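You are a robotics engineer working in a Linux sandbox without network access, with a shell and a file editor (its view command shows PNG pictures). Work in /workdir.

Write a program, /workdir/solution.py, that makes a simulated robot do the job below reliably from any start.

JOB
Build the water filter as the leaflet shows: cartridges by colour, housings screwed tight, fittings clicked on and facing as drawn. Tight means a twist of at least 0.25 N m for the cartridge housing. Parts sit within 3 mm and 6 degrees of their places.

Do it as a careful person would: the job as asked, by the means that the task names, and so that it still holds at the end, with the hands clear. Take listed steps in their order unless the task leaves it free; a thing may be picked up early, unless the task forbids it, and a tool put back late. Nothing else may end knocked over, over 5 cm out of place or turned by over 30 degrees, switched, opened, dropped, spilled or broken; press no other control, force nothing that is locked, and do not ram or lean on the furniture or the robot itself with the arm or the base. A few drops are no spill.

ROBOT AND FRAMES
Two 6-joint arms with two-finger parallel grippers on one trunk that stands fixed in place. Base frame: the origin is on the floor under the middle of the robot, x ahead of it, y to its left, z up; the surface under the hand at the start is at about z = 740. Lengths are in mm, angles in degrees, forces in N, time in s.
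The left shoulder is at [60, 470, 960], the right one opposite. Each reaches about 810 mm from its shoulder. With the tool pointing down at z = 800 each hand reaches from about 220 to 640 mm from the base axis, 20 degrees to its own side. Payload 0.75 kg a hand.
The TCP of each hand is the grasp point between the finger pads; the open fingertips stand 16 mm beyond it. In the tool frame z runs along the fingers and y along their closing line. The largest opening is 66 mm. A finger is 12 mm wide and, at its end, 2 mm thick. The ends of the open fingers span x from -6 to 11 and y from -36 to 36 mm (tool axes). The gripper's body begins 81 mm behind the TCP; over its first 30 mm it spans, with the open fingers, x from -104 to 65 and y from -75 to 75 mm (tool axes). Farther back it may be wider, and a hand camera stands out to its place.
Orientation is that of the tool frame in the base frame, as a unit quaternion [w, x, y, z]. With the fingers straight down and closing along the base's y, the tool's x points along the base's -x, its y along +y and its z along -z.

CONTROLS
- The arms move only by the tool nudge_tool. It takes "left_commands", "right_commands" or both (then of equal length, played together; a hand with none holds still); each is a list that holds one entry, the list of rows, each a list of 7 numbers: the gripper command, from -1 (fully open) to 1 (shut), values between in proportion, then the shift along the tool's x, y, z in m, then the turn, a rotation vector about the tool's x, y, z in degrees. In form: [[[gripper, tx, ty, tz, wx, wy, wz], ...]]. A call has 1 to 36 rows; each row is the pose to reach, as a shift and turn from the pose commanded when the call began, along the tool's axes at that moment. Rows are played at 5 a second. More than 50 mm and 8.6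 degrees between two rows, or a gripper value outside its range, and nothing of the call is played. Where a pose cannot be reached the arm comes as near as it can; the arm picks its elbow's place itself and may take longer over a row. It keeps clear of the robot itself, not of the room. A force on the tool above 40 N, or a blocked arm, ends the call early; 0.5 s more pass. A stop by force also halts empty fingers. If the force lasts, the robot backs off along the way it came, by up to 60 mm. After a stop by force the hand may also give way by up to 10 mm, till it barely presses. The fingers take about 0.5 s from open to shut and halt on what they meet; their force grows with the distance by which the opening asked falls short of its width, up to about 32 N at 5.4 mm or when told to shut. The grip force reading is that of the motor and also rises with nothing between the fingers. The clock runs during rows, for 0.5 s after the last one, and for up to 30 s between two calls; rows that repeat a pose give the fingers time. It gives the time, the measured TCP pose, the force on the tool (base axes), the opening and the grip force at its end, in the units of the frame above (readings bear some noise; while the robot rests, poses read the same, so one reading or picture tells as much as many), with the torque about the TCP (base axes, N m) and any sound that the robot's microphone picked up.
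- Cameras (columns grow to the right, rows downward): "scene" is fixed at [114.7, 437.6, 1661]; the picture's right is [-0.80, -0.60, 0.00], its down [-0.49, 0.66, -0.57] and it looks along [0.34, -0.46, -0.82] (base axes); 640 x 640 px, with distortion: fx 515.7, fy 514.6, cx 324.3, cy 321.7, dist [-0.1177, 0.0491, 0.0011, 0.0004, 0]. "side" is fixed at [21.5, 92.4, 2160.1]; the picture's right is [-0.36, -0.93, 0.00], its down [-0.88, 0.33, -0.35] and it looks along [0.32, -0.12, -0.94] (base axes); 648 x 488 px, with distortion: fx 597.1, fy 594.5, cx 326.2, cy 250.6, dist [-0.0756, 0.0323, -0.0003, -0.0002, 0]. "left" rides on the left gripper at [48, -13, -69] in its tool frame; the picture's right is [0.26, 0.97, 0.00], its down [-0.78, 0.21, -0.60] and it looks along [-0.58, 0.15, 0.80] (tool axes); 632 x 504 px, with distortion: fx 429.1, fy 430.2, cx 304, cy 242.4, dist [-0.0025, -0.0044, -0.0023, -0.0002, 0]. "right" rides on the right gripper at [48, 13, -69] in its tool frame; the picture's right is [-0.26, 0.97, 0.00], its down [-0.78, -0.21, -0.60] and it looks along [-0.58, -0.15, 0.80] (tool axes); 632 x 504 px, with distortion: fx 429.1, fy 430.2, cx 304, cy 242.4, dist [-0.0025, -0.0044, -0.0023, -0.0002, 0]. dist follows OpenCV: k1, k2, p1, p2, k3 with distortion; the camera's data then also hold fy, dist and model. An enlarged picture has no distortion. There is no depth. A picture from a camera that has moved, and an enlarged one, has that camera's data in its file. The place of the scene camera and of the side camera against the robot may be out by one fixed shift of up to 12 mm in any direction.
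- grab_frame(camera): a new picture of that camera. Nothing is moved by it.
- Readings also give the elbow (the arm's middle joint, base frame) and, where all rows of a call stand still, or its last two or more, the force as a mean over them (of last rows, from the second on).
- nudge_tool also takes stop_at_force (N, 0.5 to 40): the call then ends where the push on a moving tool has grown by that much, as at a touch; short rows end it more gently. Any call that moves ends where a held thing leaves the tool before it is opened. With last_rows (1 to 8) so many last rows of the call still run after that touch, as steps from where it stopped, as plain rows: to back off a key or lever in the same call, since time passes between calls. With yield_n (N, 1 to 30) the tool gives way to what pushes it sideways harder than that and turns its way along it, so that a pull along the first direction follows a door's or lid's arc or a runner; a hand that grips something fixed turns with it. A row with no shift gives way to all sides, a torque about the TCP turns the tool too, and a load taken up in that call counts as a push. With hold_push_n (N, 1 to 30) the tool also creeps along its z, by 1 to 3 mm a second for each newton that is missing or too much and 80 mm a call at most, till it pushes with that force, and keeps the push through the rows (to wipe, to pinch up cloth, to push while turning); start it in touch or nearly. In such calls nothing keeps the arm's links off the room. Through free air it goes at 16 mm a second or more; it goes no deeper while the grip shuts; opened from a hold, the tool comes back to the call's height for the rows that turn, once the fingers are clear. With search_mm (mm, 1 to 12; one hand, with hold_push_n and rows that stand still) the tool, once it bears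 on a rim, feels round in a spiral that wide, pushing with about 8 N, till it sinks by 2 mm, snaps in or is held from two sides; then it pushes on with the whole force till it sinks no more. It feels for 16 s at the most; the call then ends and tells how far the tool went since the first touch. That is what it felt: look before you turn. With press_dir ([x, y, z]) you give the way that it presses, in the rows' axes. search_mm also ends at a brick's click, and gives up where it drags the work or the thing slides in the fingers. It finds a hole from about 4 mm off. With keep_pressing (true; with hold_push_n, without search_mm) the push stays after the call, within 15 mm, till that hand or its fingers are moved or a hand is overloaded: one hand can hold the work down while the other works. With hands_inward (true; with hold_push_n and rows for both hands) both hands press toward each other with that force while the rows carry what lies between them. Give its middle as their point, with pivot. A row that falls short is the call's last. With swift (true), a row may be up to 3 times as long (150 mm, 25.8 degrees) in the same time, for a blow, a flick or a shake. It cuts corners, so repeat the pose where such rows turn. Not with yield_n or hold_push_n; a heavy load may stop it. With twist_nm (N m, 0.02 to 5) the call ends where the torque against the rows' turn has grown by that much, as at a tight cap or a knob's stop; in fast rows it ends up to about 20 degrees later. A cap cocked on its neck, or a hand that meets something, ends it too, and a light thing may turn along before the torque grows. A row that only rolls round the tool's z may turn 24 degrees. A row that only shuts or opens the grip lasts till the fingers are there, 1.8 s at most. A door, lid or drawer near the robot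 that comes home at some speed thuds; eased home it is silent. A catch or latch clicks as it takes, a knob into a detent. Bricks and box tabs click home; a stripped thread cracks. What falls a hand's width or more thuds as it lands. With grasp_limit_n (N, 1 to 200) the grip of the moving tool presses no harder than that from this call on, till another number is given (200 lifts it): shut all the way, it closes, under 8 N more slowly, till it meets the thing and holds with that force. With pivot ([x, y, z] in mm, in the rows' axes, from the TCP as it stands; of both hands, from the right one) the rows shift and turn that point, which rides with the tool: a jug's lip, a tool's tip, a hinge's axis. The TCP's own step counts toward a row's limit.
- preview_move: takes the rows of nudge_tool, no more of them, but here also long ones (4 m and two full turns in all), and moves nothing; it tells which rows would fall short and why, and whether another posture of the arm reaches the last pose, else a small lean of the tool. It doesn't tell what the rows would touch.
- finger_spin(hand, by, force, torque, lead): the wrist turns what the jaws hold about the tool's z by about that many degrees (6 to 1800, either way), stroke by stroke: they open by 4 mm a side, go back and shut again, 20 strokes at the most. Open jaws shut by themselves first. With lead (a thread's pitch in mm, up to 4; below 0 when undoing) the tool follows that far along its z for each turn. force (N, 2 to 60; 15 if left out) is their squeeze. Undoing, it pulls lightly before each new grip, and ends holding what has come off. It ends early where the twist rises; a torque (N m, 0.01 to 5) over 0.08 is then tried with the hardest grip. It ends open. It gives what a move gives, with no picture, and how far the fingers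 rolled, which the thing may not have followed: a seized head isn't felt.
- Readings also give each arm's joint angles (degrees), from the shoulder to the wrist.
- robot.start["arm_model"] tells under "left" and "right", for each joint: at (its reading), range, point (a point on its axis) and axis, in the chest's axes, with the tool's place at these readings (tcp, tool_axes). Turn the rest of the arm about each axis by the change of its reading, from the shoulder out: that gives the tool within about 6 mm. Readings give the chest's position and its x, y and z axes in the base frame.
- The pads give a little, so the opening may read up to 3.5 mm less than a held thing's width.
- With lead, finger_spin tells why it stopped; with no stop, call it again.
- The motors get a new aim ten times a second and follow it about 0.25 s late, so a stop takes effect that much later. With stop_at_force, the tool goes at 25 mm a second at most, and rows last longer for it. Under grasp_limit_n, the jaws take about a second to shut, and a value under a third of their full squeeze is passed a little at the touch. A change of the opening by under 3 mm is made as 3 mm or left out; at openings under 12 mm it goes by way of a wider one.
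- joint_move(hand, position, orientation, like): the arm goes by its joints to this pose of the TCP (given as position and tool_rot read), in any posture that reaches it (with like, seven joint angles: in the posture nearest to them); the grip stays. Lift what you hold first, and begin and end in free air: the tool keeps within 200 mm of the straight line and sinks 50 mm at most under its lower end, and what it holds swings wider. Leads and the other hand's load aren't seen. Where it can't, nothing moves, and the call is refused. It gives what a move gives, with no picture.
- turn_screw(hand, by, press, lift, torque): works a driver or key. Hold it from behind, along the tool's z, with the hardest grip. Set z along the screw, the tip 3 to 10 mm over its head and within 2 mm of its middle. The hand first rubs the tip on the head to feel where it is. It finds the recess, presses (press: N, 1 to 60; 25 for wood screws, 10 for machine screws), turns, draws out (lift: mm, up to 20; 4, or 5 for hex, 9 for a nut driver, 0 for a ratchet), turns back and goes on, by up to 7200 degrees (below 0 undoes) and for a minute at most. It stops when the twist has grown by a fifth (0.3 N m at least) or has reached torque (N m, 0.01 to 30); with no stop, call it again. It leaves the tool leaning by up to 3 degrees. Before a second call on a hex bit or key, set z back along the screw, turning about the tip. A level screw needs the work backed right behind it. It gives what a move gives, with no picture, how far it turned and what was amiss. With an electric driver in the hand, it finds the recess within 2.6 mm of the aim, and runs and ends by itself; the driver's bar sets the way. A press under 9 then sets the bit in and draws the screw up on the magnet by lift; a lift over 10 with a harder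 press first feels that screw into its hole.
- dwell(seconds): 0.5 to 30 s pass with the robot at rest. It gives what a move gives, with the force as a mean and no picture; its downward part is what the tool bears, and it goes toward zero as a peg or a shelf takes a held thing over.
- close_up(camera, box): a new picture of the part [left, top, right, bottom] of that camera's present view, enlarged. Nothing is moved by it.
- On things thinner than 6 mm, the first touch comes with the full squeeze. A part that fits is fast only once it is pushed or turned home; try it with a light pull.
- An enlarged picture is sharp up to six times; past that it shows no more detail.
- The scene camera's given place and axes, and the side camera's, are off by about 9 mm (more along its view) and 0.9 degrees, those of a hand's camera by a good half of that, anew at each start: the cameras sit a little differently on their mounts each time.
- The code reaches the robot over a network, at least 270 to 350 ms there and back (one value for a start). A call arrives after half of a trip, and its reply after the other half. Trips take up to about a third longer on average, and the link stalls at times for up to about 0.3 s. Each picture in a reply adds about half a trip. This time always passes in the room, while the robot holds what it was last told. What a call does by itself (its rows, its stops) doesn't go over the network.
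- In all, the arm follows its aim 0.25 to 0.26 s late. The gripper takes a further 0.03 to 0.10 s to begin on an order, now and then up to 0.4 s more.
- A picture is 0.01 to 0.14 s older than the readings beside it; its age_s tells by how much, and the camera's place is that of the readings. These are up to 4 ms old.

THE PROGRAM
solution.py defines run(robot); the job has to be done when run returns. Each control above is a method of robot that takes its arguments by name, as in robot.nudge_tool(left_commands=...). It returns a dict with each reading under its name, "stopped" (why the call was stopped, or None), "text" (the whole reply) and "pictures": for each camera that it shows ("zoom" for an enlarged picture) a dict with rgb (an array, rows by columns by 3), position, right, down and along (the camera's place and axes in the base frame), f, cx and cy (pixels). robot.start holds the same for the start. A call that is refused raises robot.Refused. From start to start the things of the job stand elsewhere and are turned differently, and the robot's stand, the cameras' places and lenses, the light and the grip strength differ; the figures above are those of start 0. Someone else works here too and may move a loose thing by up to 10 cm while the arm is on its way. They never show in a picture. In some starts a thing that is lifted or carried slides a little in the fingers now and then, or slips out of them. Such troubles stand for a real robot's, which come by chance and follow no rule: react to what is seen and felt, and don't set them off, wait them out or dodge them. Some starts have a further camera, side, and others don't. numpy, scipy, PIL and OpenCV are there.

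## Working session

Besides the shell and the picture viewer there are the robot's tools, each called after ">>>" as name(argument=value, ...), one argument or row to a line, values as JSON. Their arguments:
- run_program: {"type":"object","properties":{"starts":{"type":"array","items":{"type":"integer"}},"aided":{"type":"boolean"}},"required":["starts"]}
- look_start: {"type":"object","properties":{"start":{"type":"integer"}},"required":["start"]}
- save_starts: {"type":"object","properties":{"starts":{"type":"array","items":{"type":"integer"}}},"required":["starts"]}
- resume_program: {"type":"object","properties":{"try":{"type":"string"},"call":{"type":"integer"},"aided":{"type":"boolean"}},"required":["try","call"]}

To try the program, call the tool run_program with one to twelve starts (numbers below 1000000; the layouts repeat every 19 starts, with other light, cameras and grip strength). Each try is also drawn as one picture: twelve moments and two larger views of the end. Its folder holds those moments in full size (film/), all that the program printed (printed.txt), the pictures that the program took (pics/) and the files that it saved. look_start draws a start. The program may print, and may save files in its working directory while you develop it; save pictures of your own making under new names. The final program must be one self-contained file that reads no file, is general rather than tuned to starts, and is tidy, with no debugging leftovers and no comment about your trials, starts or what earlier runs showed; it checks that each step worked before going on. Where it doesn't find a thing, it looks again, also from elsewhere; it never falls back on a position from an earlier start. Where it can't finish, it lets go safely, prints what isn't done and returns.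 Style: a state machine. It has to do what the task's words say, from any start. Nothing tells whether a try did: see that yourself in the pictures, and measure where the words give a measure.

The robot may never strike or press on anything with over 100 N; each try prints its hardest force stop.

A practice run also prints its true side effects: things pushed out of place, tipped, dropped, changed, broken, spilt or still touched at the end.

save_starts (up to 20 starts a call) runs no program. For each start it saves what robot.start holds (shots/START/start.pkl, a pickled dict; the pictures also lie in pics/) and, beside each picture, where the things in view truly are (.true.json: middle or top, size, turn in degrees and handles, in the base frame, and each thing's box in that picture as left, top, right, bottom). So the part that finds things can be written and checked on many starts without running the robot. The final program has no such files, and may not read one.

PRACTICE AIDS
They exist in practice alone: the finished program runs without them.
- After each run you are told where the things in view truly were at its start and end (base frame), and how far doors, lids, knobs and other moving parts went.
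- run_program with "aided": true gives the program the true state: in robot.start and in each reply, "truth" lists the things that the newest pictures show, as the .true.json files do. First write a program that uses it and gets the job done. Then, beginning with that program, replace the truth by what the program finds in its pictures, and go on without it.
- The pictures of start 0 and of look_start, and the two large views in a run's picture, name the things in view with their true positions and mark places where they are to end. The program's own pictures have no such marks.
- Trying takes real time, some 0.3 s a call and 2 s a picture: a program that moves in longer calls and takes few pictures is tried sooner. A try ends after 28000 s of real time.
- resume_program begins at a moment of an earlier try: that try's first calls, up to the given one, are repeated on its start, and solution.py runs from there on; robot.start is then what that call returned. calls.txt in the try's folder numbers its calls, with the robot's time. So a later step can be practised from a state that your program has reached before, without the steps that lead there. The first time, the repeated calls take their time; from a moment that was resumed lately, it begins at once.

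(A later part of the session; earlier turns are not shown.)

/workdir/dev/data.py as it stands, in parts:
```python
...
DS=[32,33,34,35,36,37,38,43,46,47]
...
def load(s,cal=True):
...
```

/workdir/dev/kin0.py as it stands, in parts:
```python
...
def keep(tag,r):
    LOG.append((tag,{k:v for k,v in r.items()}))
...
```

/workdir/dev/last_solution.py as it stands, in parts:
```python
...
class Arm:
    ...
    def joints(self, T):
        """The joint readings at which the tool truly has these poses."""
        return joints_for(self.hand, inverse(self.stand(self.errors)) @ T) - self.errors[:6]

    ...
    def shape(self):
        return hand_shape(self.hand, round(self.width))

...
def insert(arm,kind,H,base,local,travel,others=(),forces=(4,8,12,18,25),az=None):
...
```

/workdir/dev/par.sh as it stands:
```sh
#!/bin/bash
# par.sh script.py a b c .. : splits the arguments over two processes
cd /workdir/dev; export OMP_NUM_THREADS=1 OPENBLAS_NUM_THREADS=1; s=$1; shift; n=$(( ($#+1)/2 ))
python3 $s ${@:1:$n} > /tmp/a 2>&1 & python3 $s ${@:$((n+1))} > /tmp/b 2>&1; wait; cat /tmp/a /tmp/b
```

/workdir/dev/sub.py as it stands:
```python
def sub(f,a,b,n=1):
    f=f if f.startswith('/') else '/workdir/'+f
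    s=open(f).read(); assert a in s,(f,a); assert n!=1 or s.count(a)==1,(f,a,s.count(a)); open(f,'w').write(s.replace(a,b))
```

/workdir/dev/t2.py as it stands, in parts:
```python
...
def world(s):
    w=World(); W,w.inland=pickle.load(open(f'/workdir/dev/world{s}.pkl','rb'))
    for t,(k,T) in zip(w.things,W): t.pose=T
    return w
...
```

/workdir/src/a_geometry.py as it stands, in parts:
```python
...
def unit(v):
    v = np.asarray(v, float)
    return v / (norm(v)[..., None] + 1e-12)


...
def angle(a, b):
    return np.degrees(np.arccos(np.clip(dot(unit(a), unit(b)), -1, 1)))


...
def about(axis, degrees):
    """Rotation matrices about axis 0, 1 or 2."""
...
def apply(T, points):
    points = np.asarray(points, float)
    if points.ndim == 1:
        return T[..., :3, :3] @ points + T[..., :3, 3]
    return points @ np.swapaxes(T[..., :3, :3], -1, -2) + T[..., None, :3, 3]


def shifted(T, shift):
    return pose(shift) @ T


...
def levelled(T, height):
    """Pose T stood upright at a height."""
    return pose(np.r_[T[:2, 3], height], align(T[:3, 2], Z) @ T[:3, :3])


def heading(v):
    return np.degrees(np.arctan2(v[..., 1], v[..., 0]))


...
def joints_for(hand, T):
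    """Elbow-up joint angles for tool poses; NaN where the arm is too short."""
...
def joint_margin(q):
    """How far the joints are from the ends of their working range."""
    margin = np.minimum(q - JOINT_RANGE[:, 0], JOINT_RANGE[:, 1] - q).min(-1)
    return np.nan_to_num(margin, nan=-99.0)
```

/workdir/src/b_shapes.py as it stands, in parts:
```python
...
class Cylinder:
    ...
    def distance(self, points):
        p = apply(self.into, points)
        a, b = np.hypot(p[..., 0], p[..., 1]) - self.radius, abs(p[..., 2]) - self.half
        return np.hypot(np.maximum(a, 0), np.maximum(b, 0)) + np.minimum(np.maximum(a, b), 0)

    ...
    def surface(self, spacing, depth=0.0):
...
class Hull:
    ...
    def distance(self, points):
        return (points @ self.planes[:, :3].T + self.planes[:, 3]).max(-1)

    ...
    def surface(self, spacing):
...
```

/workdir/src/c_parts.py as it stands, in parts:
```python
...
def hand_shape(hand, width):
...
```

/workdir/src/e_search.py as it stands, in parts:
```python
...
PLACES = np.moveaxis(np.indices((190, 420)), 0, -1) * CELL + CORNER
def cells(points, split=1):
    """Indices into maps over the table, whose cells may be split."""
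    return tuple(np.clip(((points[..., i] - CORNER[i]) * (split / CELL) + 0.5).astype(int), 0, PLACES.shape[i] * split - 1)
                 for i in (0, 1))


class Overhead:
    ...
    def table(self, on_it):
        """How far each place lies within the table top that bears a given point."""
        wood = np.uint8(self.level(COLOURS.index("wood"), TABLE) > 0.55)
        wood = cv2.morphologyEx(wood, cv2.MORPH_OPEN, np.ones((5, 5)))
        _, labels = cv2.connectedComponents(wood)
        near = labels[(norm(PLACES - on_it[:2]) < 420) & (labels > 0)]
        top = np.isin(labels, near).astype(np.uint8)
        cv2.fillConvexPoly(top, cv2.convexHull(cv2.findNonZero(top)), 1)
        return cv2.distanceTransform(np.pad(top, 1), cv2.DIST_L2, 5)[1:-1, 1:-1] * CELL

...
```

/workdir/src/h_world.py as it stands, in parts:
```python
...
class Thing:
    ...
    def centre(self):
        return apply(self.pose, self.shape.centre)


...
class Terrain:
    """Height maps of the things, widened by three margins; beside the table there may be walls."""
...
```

View /workdir/v/m.png

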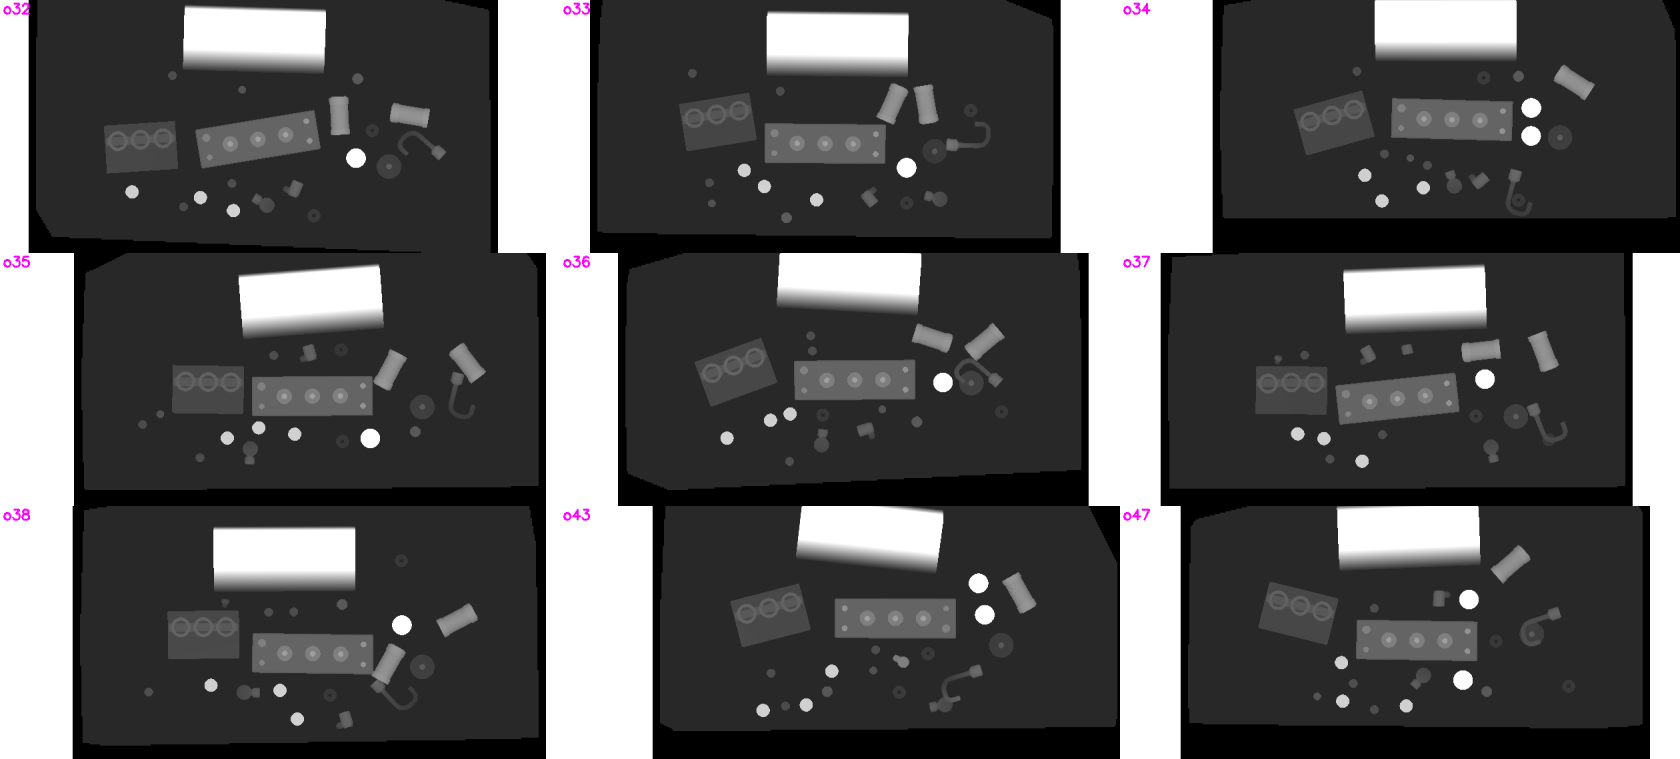

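```bash
cd /workdir; sed -i 's/TABLE) > 0.55)/TABLE) > 0.72)/' src/e_search.py; cat > src/i_planner.py <<'E'


# ---------------------------------------------------------------- planning

BACK = 45.0
AROUND = range(0, 180, 15)

# Where a thing may be gripped: point, headings of the closing line, width, depth on the pads, cost.
SITES = {
    **{name: [((0, 0, 73), [90], 36, 6, 0), ((0, 0, 46), [90], 36, 6, 0.6)] for name in STATIONS},
    "housing": [((0, 0, 100), [90], 55, 6, 0), ((0, 0, 58), [90], 50.5, 6, 0.3), ((0, 0, 8), [90], 55.4, 8, 0.5)],
    "seal": [((0, 24.8, 2.3), [90], 6, 13.5, 0)],
    "plug": [((0, 0, 15.5), [90], 22.8, 12.5, 0), ((0, 0, 17), [90], 22.8, 13, 0.5)],
    "strainer": [((0, 0, 18), [90], 19.6, 12.5, 0), ((0, 0, 19.5), [90], 19.6, 13, 0.5)],
    "cap": [((0, 0, 14), [90], 29, 9, 0)],
    "collar": [((0, 0, 5.5), [90], 35.6, 12.5, 0), ((0, 0, 7), [90], 35.6, 13, 0.5)],
    "gauge": [((0, 0, 45), [0], 42, 10.5, 0), ((0, 0, 47), [90], 16.2, 8, 0), ((0, 0, 10), AROUND, 26, 10, 0.6)],
    "elbow": [((0, 0, 29), [90], 31, 8, 0), ((-8, 0, 33.8), [0], 47.3, 12.5, 0.8),
              ((0, 0, 13), [-16, 0, 16, *range(45, 150, 15)], 31, 9, 0.4)],
    "faucet": [((0, 0, 52), AROUND, 10.8, 11.5, 0.1), ((0, 0, 80), AROUND, 10.8, 12, 0.2), ((0, 0, 17), AROUND, 32, 9, 0)],
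}


@lru_cache(None)
def hand_cloud(hand, opening):
    """Points on a hand, and for each the margin that it has to keep."""
    solids = hand_shape(hand, opening).solids
    points = np.vstack([solid.surface(7.0 if index < 2 else 18.0) for index, solid in enumerate(solids)])
    points = points[(points[:, 2] > -25) | (np.arange(len(points)) % 3 == 0) | (points[:, 2] < -74)]
    points = np.random.default_rng(0).permutation(points).astype(np.float32)
    return points, (points[:, 2] < -25).astype(int)


@lru_cache(None)
def grasps(kind):
    """Tool poses in the frame of a thing that the open hand can enter, with width, opening and cost."""
    found = []
    for point, headings, width, depth, cost in SITES[kind]:
        opening = min(round(width) + (8 if kind == "seal" else 12), OPEN)
        points = hand_shape("left", opening).cloud
        points = np.vstack([points[points[:, 2] > -130] - Z * back for back in (0, 12, 25)])
        for closing in headings:
            for slant in range(-180, 180, 10):
                for flip in (0, 180):
                    R = about(2, closing - 90) @ about(1, 180 + slant) @ about(2, flip)
                    T = pose(point - R @ [TIP[0], 0, depth], R)
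                    if SHAPES[kind].distance(apply(T, points)).min() > 2.5:
                        found.append((T, width, opening, cost))
    return tuple(map(np.array, zip(*found)))


def clearance_cost(hand, tools, opening, terrain):
    """The cost of the hand's nearness to things at these poses; infinite where it would touch."""
    points, margins = hand_cloud(hand, opening)
    cost = np.zeros(len(tools))
    for part in (slice(0, 40), slice(40, None)):
        for index in np.array_split(np.flatnonzero(cost < np.inf), len(tools) // 2000 + 1):
            at = apply(tools[index].astype(np.float32), points[part])
            touching = (terrain.gap(at, margins[part]) < 8 * margins[part] - 2.6 * (margins[part] == 0)).any(1)
            near = (terrain.gap(at, margins[part] + 1) < -3).any(1)
            cost[index] = np.where(touching, np.inf, np.maximum(cost[index], 0.7 * near))
    return cost


def posture_cost(arm, tools):
    """The cost of the arm's posture at these poses; infinite where it has none."""
    q = arm.joints(tools)
    lean = angle(tools[..., :3, 2], -Z)
    cost = ((lean / 50) ** 2 + (np.maximum(62 - q[..., 2], 0) / 20) ** 2 + (np.maximum(28 - q[..., 4], 0) / 12) ** 2
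            + (np.maximum(16 - joint_margin(q), 0) / 12) ** 2)
    return np.where((joint_margin(q) > 3) & (abs(tools[..., 2, 1]) < 0.33) & (lean < 95), cost, np.inf)


def tool_cost(arm, tools, opening, lift, terrain):
    """The cost of working at these poses, coming along the tool and leaving upward or the other way round."""
    cost = posture_cost(arm, tools)
    index = np.flatnonzero(cost < np.inf)
    behind = tools[index] @ pose(-Z * BACK)
    reached = np.minimum(joint_margin(arm.joints(behind)), joint_margin(arm.joints(shifted(tools[index], Z * lift))))
    cost[index[reached < 1]] = np.inf
    for back in (0, BACK):
        index = np.flatnonzero(cost < np.inf)
        cost[index] += clearance_cost(arm.hand, tools[index] @ pose(-Z * back), opening, terrain)
    return cost


class Places:
    """Places for a thing, each with the poses that are as good as one another there."""

    def __init__(self, poses, travel=0.0, host=None, cost=0.0):
        self.poses, self.travel, self.host, self.cost = np.array(poses), travel, host, cost

    def costs(self, arm, holds, openings, terrain):
        """The cost of each place, pose and hold."""
        cost = np.full((*self.poses.shape[:2], len(holds)), np.inf)
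        level = (abs((self.poses[0, 0] @ holds)[:, 2, 1]) < 0.33) & ((self.poses[0, 0] @ holds)[:, 2, 2] < 0.1)
        for opening in set(openings[level]):
            index = np.flatnonzero(level & (openings == opening))
            tools = self.poses[:, :, None] @ holds[index]
            cost[..., index] = tool_cost(arm, tools.reshape(-1, 4, 4), opening, self.travel + 25,
                                         terrain).reshape(tools.shape[:3])
        return cost


def equivalents(kind, T, step=15):
    """The poses that look like T: a round thing may be turned, and is rolled level if it lies."""
    if kind not in ROUND:
        return T[None]
    if abs(T[2, 2]) > 0.9:
        return T @ pose(R=about(2, np.arange(0, 360, step)))
    across = unit(np.cross(Z, T[:3, 2]))
    return pose(T[:3, 3], np.c_[np.cross(across, T[:3, 2]), across, T[:3, 2]])[None]


def stopovers(world, thing, terrain):
    """Places on the table, or on the stand, where a thing can wait."""
    kind, turns = thing.kind, pose(R=about(2, np.arange(0, 360, 30)))
    spots = PLACES[38:125:12, 60:-60:14].reshape(-1, 2)
    spots = pose(np.c_[spots, np.full(len(spots), TABLE)])[world.inland[cells(spots)] > 50]
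    found = []
    for index in STOPOVER_RESTS.get(kind, [0]):
        rest = RESTS[kind][index]
        poses = spots[:, None] @ turns @ rest
        points = apply(poses, thing.shape.cloud[::3])
        free = (terrain.maps[(2, *cells(points, 2))] == TABLE).all(-1) & (world.inland[cells(points)] > 35).all(-1)
        if kind in ROUND and index == 0:
            poses = [equivalents(kind, T) for T in poses[free.all(1), 0]]
        else:
            poses = poses[free][:, None]
        if len(poses):
            found.append(Places(poses, cost=0.5 * (index > 0)))
    stand = world.of("stand")[0]
    if kind == "faucet" and stand.pose is not None:
        found.append(Places((levelled(stand.pose, TABLE + 10.4) @ turns)[:, None], 14.3, stand, 1.5))
    return found


STOPOVER_RESTS = {"housing": [0, 1], "gauge": [0, 1], "elbow": [0, 1, 2], "faucet": [1, 2], "strainer": [0, 1],
                  **{name: [0, 1] for name in STATIONS}}


class Transfer:
    """One move of a thing: the arm, the hold, the pose it is taken at, and where it goes."""

    def __init__(self, arm, hold, width, opening, source, places, poses):
        self.arm, self.hold, self.width, self.opening = arm, hold, width, opening
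        self.source, self.places, self.poses = source, places, poses


def plan(arms, world, thing, goals, terrain, travel=0.0, shunned=lambda arm, tools: 0):
    """The first transfer of the cheapest chain that brings a thing to one of the goals, or None."""
    holds, widths, openings, own = grasps(thing.kind)
    source = Places([equivalents(thing.kind, thing.pose)], travel)
    tables = {}

    def table(places):
        if places not in tables:
            tables[places] = np.stack([places.costs(arm, holds, openings, terrain) for arm in arms], 2)
        return tables[places]

    def step(places):
        return table(places).min(1) + places.cost + own

    first = table(source)[0] + np.stack([shunned(arm, source.poses[0][:, None] @ holds) + 0 * table(source)[0, :, 0].clip(0, 1) for arm in arms], 1)
    if not np.isfinite(first).any():
        return None
    stops = goals
    onward = np.concatenate([step(places) for places in stops])
    if (first.min(0) + onward.min(0)).min() > 4.5:
        stops = goals + [places for places in stopovers(world, thing, terrain)]
        steps = np.concatenate([step(places) for places in stops])
        rest = np.r_[np.zeros(len(onward)), np.full(len(steps) - len(onward), np.inf)]
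        for _ in range(3):
            onward = steps + rest[:, None, None]
            rest = np.minimum(rest, 3 + (steps + onward.min(0)).min((1, 2)))
        onward = steps + rest[:, None, None]
    total = first.min(0) + onward
    place, hand, hold = np.unravel_index(total.argmin(), total.shape)
    if total[place, hand, hold] == np.inf:
        return None
    places, poses = [(places, poses) for places in stops for poses in places.poses][place]
    transfer = Transfer(arms[hand], holds[hold], widths[hold], openings[hold],
                        source.poses[0, first[:, hand, hold].argmin()], places, poses)
    transfer.cost = total.min()
    return transfer
E
cat > src/k_job.py <<'E'


# ---------------------------------------------------------------- the job

class Seat:
    """Where a kind of thing belongs on the base, and how far it goes down to get there."""

    def __init__(self, kind, place, height, travel):
        self.kind, self.travel = kind, travel
        self.local = pose([*place, height])

    def pose(self, base):
        return base @ self.local


def leaflet():
    """The seats in the order of the leaflet."""
    stations = [(x, 0) for x in STATIONS.values()]
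    return [*(Seat("seal", place, DECK, 15) for place in stations),
            *(Seat(name, (x, 0), DECK + 14.6, 16.2) for name, x in STATIONS.items()),
            *(Seat("plug", place, DECK + 89.6, 9.8) for place in stations),
            *(Seat("housing", place, DECK + 4.5, 105) for place in stations),
            Seat("strainer", INLET, DECK + 1.5, 13.3),
            Seat("gauge", GAUGE_PIN, DECK, 15.8), Seat("elbow", INLET, DECK, 23.4),
            Seat("collar", CAP_PIN, DECK, 23.8), Seat("collar", TAP_PIN, DECK, 23.8),
            Seat("cap", CAP_PIN, DECK + 9, 14.8), Seat("faucet", TAP_PIN, DECK + 9, 14.8)]
E
cat > dev/t4.py <<'E'
from t2 import *
for s in map(int,sys.argv[1:]):
    _,_,arms,_,_=load(s); w=world(s); arms=[arms[h] for h in HANDS]; print('==',s,w.base.pose[:2,3]); t0=time.time(); txt=[]; n=0
    for seat in leaflet():
        th=[t for t in w.of(seat.kind) if not t.seat][0]; T=seat.pose(w.base.pose); G=shifted(T,Z*{'seal':17,'housing':6}.get(seat.kind,0)); goal=Places([equivalents(seat.kind,G)],seat.travel); out=''
        for i in range(5):
            tr=plan(arms,w,th,[goal],Terrain(w,th))
            if tr is None: out+=' NONE'; break
            c=Places([tr.poses],tr.places.travel).costs(tr.arm,tr.hold[None],np.array([tr.opening]),Terrain(w,th))[0,:,0]; P=tr.poses[c.argmin()]; n+=1
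            out+=f" {tr.arm.hand[0]}{angle((tr.source@tr.hold)[:3,2],-Z):.0f}>{angle((P@tr.hold)[:3,2],-Z):.0f}"+('S' if tr.places.host else '')+(f'({tr.cost:.1f})' if i==0 else ''); th.pose=P
            if tr.places is goal: break
        th.pose=T; th.seat=seat; txt.append(seat.kind[:4]+out)
    print('; '.join(txt),n,'t',round(time.time()-t0))
E
dev/par.sh t4.py 32 33 34 35 36 37 38 43 46 47
```

```text
== 32 [500.46  65.12]
Traceback (most recent call last):
  File "/workdir/dev/t4.py", line 7, in <module>
    tr=plan(arms,w,th,[goal],Terrain(w,th))
  File "/workdir/src/i_planner.py", line 152, in plan
    holds, widths, openings, own = grasps(thing.kind)
    ^^^^^^^^^^^^^^^^^^^^^^^^^^^^
ValueError: not enough values to unpack (expected 4, got 0)
== 37 [481.36   6.74]
Traceback (most recent call last):
  File "/workdir/dev/t4.py", line 7, in <module>
    tr=plan(arms,w,th,[goal],Terrain(w,th))
  File "/workdir/src/i_planner.py", line 152, in plan
    holds, widths, openings, own = grasps(thing.kind)
    ^^^^^^^^^^^^^^^^^^^^^^^^^^^^
ValueError: not enough values to unpack (expected 4, got 0)
```

```bash
cd /workdir; python3 - <<'E'
import sys; sys.path.insert(0,'dev')
from sub import sub
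sub('src/b_shapes.py','''        a, b = np.hypot(p[..., 0], p[..., 1]) - self.radius, abs(p[..., 2]) - self.half
''','''        out = np.hypot(p[..., 0], p[..., 1])
        a, b = np.maximum(out - self.radius, self.bore - out if self.bore else -99), abs(p[..., 2]) - self.half
''')
sub('src/i_planner.py','''first = table(source)[0] + np.stack([shunned(arm, source.poses[0][:, None] @ holds) + 0 * table(source)[0, :, 0].clip(0, 1) for arm in arms], 1)''','''first = table(source)[0]''')
E
dev/par.sh t4.py 32 33 34 35 36 37 38 43 46 47
```

```text
== 32 [500.46  65.12]
seal l0>0(1.4); seal l10>10(1.5); seal l30>30(2.2); sedi l0>0(0.0); carb l20>20(0.3); resi l30>30(1.1); plug l0>0(0.0); plug l20>20(0.8); plug l30>30(1.7); hous r20>70(5.5) l0>0; hous r0>0(6.2) r40>50; hous r30>30(0.7); stra l40>40(3.4); gaug l26>70(5.6) l10>10; elbo l41>50(6.6) l30>30; coll r20>20(0.8); coll r30>30(1.2); cap r30>30(1.3); fauc r46>50S(10.3) r40>40 24 t 33
== 33 [487.47  43.68]
seal l0>0(1.4); seal l10>10(1.5); seal l30>30(2.2); sedi l0>0(0.0); carb l20>20(0.3); resi l30>30(1.0); plug l0>0(0.1); plug l30>30(1.2); plug l30>30(1.7); hous r19>20(7.6) l50>40; hous r40>40(1.3); hous r20>70(2.1); stra l20>20(0.3); gaug r37>60(5.1) l10>10; elbo r31>60(8.9) l20>20; coll r20>20(0.8); coll r20>20(0.8); cap r30>30(1.0); fauc r47>50S(8.3) r10>10 23 t 25
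== 34 [ 559.68 -157.02]
seal NONE; seal NONE; seal NONE; sedi r30>30(0.7); carb r10>10(0.2); resi r30>30(0.8); plug r30>30(1.2); plug r30>30(1.3); plug NONE; hous r30>30(0.7); hous r20>20(7.0) r40>50; hous r10>10(0.1); stra l40>40(3.4); gaug r47>50(7.1) r40>40; elbo NONE; coll r10>10(1.5); coll NONE; cap r30>30(0.8); fauc r46>50S(8.1) r0>0 16 t 24
== 35 [489.11 -98.06]
seal l20>20(2.0); seal l0>0(4.4) r0>0; seal l0>0(4.4) r0>0; sedi l30>30(0.7); carb r10>10(0.1); resi r20>20(0.5); plug l30>30(1.2); plug l40>40(2.8); plug NONE; hous r1>90(3.8); hous r10>10(0.1); hous r30>60(2.1); stra l20>20(0.8); gaug l26>70(5.3) l10>10; elbo NONE; coll r10>10(0.8); coll r20>20(2.1); cap r10>10(0.1); fauc r47>50S(8.1) r0>0 21 t 16
== 36 [537.35 -45.44]
seal l20>20(1.9); seal l40>40(3.0); seal l20>20(4.1) r10>10; sedi l30>30(0.7); carb l40>40(2.5); resi l10>10(3.2) r10>10; plug NONE; plug r30>30(1.5); plug NONE; hous r50>50(2.0); hous r30>60(2.1); hous r50>40(1.6); stra r10>10(3.8) l30>30; gaug l47>50(5.0) l10>10; elbo r28>60(9.1) l60>60; coll r30>30(1.3); coll r20>20(0.8); cap r10>10(0.1); fauc r33>60S(9.1) r10>10 23 t 34
== 37 [481.36   6.74]
seal l0>0(1.4); seal l20>20(1.0); seal l40>40(2.8); sedi l9>10(0.1); carb l20>20(0.4); resi l39>40(1.7); plug l0>0(0.3); plug l20>20(1.0); plug l40>40(1.9); hous r20>20(8.8) l40>50; hous r30>30(0.7); hous r50>40(1.7); stra l7>60(3.5); gaug r36>60(5.0) l10>10; elbo NONE; coll r20>20(0.8); coll r10>10(0.8); cap NONE; fauc r45>50S(8.2) r10>10 20 t 24
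== 38 [475.25 -99.22]
seal l20>20(1.8); seal l40>40(3.2); seal l0>0(6.8) r40>40; sedi r20>20(0.3); carb r10>10(0.1); resi l0>0(3.0) r0>0; plug l30>30(1.2); plug l40>40(3.1); plug NONE; hous r30>30(0.7); hous r41>50(1.8); hous r20>70(2.7); stra l28>28(6.4) l42>30; gaug l46>50(4.9) l10>10; elbo r39>50(7.9) l30>30; coll r40>40(3.2); coll r19>20(0.8); cap r20>20(0.6); fauc r47>50S(8.1) r0>0 24 t 29
== 43 [ 581.28 -167.21]
seal l10>10(4.7) r0>0; seal l30>30(5.3) r10>10; seal l0>0(5.1) r30>30; sedi r20>20(0.4); carb r20>20(0.3); resi r51>50(4.4); plug r40>40(2.4); plug l0>0(4.0) r20>20; plug r30>30(1.3); hous r40>50(1.6); hous r20>20(0.5); hous r30>30(0.8); stra r20>20(0.3); gaug r4>4(9.7) r46>50 r10>10; elbo r0>0(4.5) r30>30; coll NONE; coll r40>40(2.2); cap l50>50(4.1); fauc r40>60(2.3) 25 t 27
== 46 [488.9   -2.19]
seal l0>0(1.4); seal l20>20(1.8); seal l40>40(3.2); sedi l10>10(0.1); carb l30>30(0.7); resi l40>40(2.7); plug l10>10(0.6); plug l40>40(2.1); plug l40>40(2.3); hous r9>10(5.7) l40>50; hous r30>30(0.7); hous r39>50(1.6); stra l20>20(0.3); gaug l37>60(5.1) l10>10; elbo NONE; coll r20>20(0.8); coll r10>10(0.8); cap r10>10(0.1); fauc r46>50S(8.2) r10>10 21 t 19
== 47 [515.16 -51.62]
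seal l20>20(1.7); seal l40>40(2.8); seal l10>10(4.9) r10>10; sedi l20>20(0.6); carb r20>20(0.4); resi l0>0(3.1) r10>10; plug l30>30(1.2); plug NONE; plug r20>20(0.8); hous r40>40(1.3); hous NONE; hous r20>20(0.7); stra l20>20(0.8); gaug r4>4(8.9) r46>50 l10>10; elbo NONE; coll r20>20(0.8); coll r10>10(0.8); cap r10>10(0.1); fauc r41>50S(7.9) r0>0 21 t 27
```

```bash
cd /workdir; python3 - <<'E'
import sys; sys.path.insert(0,'dev')
from sub import sub
sub('dev/t4.py',"out+=' NONE'; break","out+=' NONE'; why(s,arms,w,th,goal); break")
sub('dev/t4.py',"for s in map","""def why(s,arms,w,th,goal):
    H,W,O,C=grasps(th.kind); ter=Terrain(w,th); t=f'   WHY {s} {th.kind} at {th.centre.round()} ->{goal.poses[0,0,:3,3].round()}'
    for n,pl in (('src',Places([equivalents(th.kind,th.pose)])),('goal',goal)):
        for a in arms:
            c=pl.costs(a,H,O,ter)[0].min(0); p=posture_cost(a,pl.poses[0][:,None]@H)
            if np.isfinite(p).any(): t+=f' | {n} {a.hand[0]} ik {np.isfinite(p).sum()} ok {sorted(set(angle(H[np.isfinite(c),:3,2],-Z).round().astype(int).tolist()))}'
    print(t)
for s in map""")
sub('dev/t4.py',"    print('; '.join(txt)","    if os.environ.get('V'): print('; '.join(txt)")
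E
dev/par.sh t4.py 32 33 34 35 36 37 38 43 46 47
```

```text
== 32 [500.46  65.12]
== 33 [487.47  43.68]
== 34 [ 559.68 -157.02]
   WHY 34 seal at [554. 268. 766.] ->[562. -73. 787.] | src l ik 291 ok [0, 10, 20, 30, 40] | goal r ik 76 ok [20, 30, 40]
   WHY 34 seal at [572. 203. 766.] ->[ 560. -157.  787.] | src l ik 200 ok [0, 10, 20, 30, 40] | goal r ik 180 ok [0, 10, 20, 30, 40]
   WHY 34 seal at [590. 137. 766.] ->[ 557. -241.  787.] | src l ik 97 ok [10, 20, 30, 40] | goal r ik 279 ok [0, 10, 20, 30, 40]
   WHY 34 plug at [705. 129. 749.] ->[ 557. -241.  860.] | goal r ik 1010 ok [0, 10, 20, 30, 40, 50, 60, 70, 80, 90]
   WHY 34 elbow at [ 381. -237.  752.] ->[594.  -6. 770.] | src r ik 80 ok [40, 50, 60, 70, 80, 90, 100, 110, 120, 130] | goal l ik 5 ok [] | goal r ik 16 ok []
   WHY 34 collar at [ 685. -252.  745.] ->[ 585. -310.  770.] | src r ik 184 ok [] | goal r ik 904 ok [20, 30, 40, 50, 60, 70]
== 35 [489.11 -98.06]
   WHY 35 plug at [612.  17. 750.] ->[ 490. -182.  860.] | src l ik 24 ok [] | goal r ik 1154 ok [0, 10, 20, 30, 40, 50, 60, 70, 80, 90]
   WHY 35 elbow at [617. -83. 752.] ->[518.  54. 770.] | src r ik 10 ok [] | goal l ik 99 ok [30, 40, 50, 60] | goal r ik 21 ok []
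== 36 [537.35 -45.44]
   WHY 36 plug at [626.  82. 749.] ->[537.  39. 860.] | src l ik 112 ok [] | goal l ik 416 ok [20, 30, 40, 50, 60, 70, 80, 90] | goal r ik 234 ok [40, 50, 60, 70, 80, 90]
   WHY 36 plug at [671.  87. 750.] ->[ 538. -129.  860.] | src l ik 10 ok [] | goal l ik 22 ok [70] | goal r ik 666 ok [10, 20, 30, 40, 50, 60, 70, 80, 90]
== 37 [481.36   6.74]
   WHY 37 elbow at [611. 101. 752.] ->[495. 161. 770.] | src l ik 6 ok [] | goal l ik 187 ok [20, 30, 40, 50, 60, 70]
   WHY 37 cap at [629. -22. 753.] ->[ 468. -148.  779.] | goal l ik 10 ok [] | goal r ik 530 ok [10, 20, 30, 40, 50, 60, 70, 80]
== 38 [475.25 -99.22]
   WHY 38 plug at [601. -43. 749.] ->[ 474. -183.  860.] | src r ik 100 ok [] | goal l ik 32 ok [] | goal r ik 1196 ok [0, 10, 20, 30, 40, 50, 60, 70, 80, 90]
== 43 [ 581.28 -167.21]
   WHY 43 collar at [ 475. -266.  744.] ->[612. -15. 770.] | src r ik 1100 ok [0, 10, 20, 30, 40, 50] | goal l ik 8 ok [] | goal r ik 66 ok []
== 46 [488.9   -2.19]
   WHY 46 elbow at [603. -66. 752.] ->[520. 150. 770.] | goal l ik 170 ok [20, 30, 40, 50, 60]
== 47 [515.16 -51.62]
   WHY 47 plug at [612.  76. 749.] ->[515. -52. 860.] | src l ik 136 ok [] | goal l ik 232 ok [40, 50, 60, 70, 80, 90] | goal r ik 496 ok [20, 30, 40, 50, 60, 70, 80, 90]
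   WHY 47 housing at [ 745. -334.  767.] ->[515. -52. 780.] | goal l ik 268 ok [70] | goal r ik 606 ok [20, 30, 40, 50, 60, 70, 80, 90]
   WHY 47 elbow at [ 641. -126.  753.] ->[548. 100. 770.] | src r ik 26 ok [] | goal l ik 99 ok [30, 40, 50, 60, 70]
```

```bash
cd /workdir/dev; python3 - <<'E'
from t2 import *
_,_,arms,_,_=load(34); a=arms['left']; print(a.errors)
p=np.array([705,129,755.]); az=heading(p-SHOULDER['left'])
for lean in (40,50,60,70):
  for d in (0,15,30):
    for fl in (0,):
      R=about(2,az+d)@about(1,180-lean)@about(2,fl); T=pose(p-R@[3,0,12.5],R); print(lean,d,a.joints(T),joints_for('left',T))
for s in DS: 
    _,_,arms,_,_=load(s); print(s,arms['left'].errors[:6],arms['right'].errors[:6])
E
python3 -c "
import pickle; d=pickle.load(open('/workdir/shots/0/start.pkl','rb')); print([(j['range']) for j in d['arm_model']['left']['joints']] if 'joints' in d['arm_model']['left'] else d['arm_model']['left'])"
```

```text
[ 0.71  0.51  0.04 -2.2  -0.17  1.02  5.17  3.28 -6.14 -0.35  0.5  -0.12 -0.01 -1.75 -0.52  0.14 -0.58 -0.02]
40 0 [27.02 72.16 32.1   2.85 35.81 -1.4 ] [27.86 72.71 31.24  0.   36.05 -0.  ]
40 15 [ 30.34  75.49  25.25 -14.79  42.06  26.19] [ 31.18  76.37  23.77 -17.35  42.64  27.17]
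40 30 [33.27   nan   nan   nan   nan   nan] [34.11   nan   nan   nan   nan   nan]
50 0 [27.03 66.12 49.88  3.6  14.07 -2.15] [27.86 66.47 49.43  0.   14.11 -0.  ]
50 15 [ 31.18  68.05  45.76 -37.5   22.73  49.29] [ 32.01  68.49  45.18 -40.11  22.95  50.38]
50 30 [ 34.8   75.96  29.28 -42.85  41.03  62.86] [ 35.61  76.78  27.99 -45.11  41.45  63.42]
60 0 [  27.05   65.09   58.71  178.15    4.08 -176.69] [  27.86   65.4    58.34 -180.      3.73 -180.  ]
60 15 [ 31.93  66.84  54.81 -88.28  17.   100.06] [ 32.74  67.23  54.33 -90.06  17.12 100.31]
60 30 [ 36.14  73.28  40.95 -69.27  34.95  89.26] [ 36.93  73.85  40.16 -71.45  35.14  89.78]
70 0 [  27.07   66.83   62.76  181.6    19.86 -180.12] [  27.86   67.12   62.41  180.     19.53 -180.  ]
70 15 [  32.54   68.54   58.78 -126.69   24.85  138.25] [  33.32   68.91   58.33 -128.42   24.78  138.41]
70 30 [ 37.19  74.74  44.96 -93.25  37.37 112.37] [ 37.95  75.28  44.24 -95.33  37.43 112.77]
32 [-0.46  0.03 -0.23  1.81  2.67  1.38] [-0.47  0.15  0.37  1.75  1.87 -4.52]
33 [ 0.84 -0.25  0.11 -0.34 -1.18 -4.32] [-0.15  0.07 -0.19 -2.07  3.14 -0.19]
34 [ 0.71  0.51  0.04 -2.2  -0.17  1.02] [ 0.79  0.18  0.16 -2.61 -0.4  -0.07]
35 [-0.82  0.23 -0.48  1.18  2.03 -1.3 ] [ 0.34  0.02 -0.09 -0.17 -0.34  0.66]
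36 [-0.02  0.19  0.05 -1.4   1.85  1.62] [-0.08 -0.11 -0.11  1.61 -0.21 -0.24]
37 [ 0.38  1.29 -1.45 -3.14  2.12  0.74] [-0.64 -0.01 -0.29  2.48 -0.23  0.81]
38 [-0.22 -0.06 -0.1  -1.41  2.3  -2.14] [ 0.1   0.2  -0.3   1.38 -0.58 -3.5 ]
43 [-0.15  0.06 -0.14  1.97 -1.21 -5.55] [-0.79  0.2  -0.2   0.58  1.85  0.19]
46 [-0.7   0.85 -0.04  3.16 -0.57 -0.63] [-0.62  0.42 -0.18  1.2   1.   -1.87]
47 [-0.26 -0.19 -0.09  1.68 -0.2   3.16] [-0.35 -0.07 -0.37  0.62  1.39 -0.09]
{'at': [45.5, 26.8, 0.0, 70.79, 0.02, 83.2, 45.3], 'range': [[-175.0, 175.0], [-104.0, 70.0], [0.0, 0.0], [2.0, 178.0], [-175.0, 175.0], [-105.0, 126.0], [-175.0, 175.0]], 'point': [[60.0, 470.0, -48.0], [60.0, 470.0, 0.0], [60.0, 470.0, 0.0], [192.1, 335.6, 240.9], [331.0, 194.2, 214.5], [400.5, 123.5, 201.3], [399.4, 124.5, 96.5]], 'axis': [[0.0, 0.0, -1.0], [0.7133, 0.7009, 0.0], [0.0, 0.0, 0.0], [0.7133, 0.7009, 0.0], [-0.6947, 0.707, 0.1322], [0.7133, 0.7009, -0.0003], [0.0099, -0.0097, 0.9999]], 'slides': [False, False, False, False, False, False, False], 'tcp': [398.6, 125.4, 1.5], 'tool_axes': [[-1.0, 0.0026, 0.0091], [0.0027, 1.0, 0.0096], [-0.0091, 0.0097, -0.9999]]}
```

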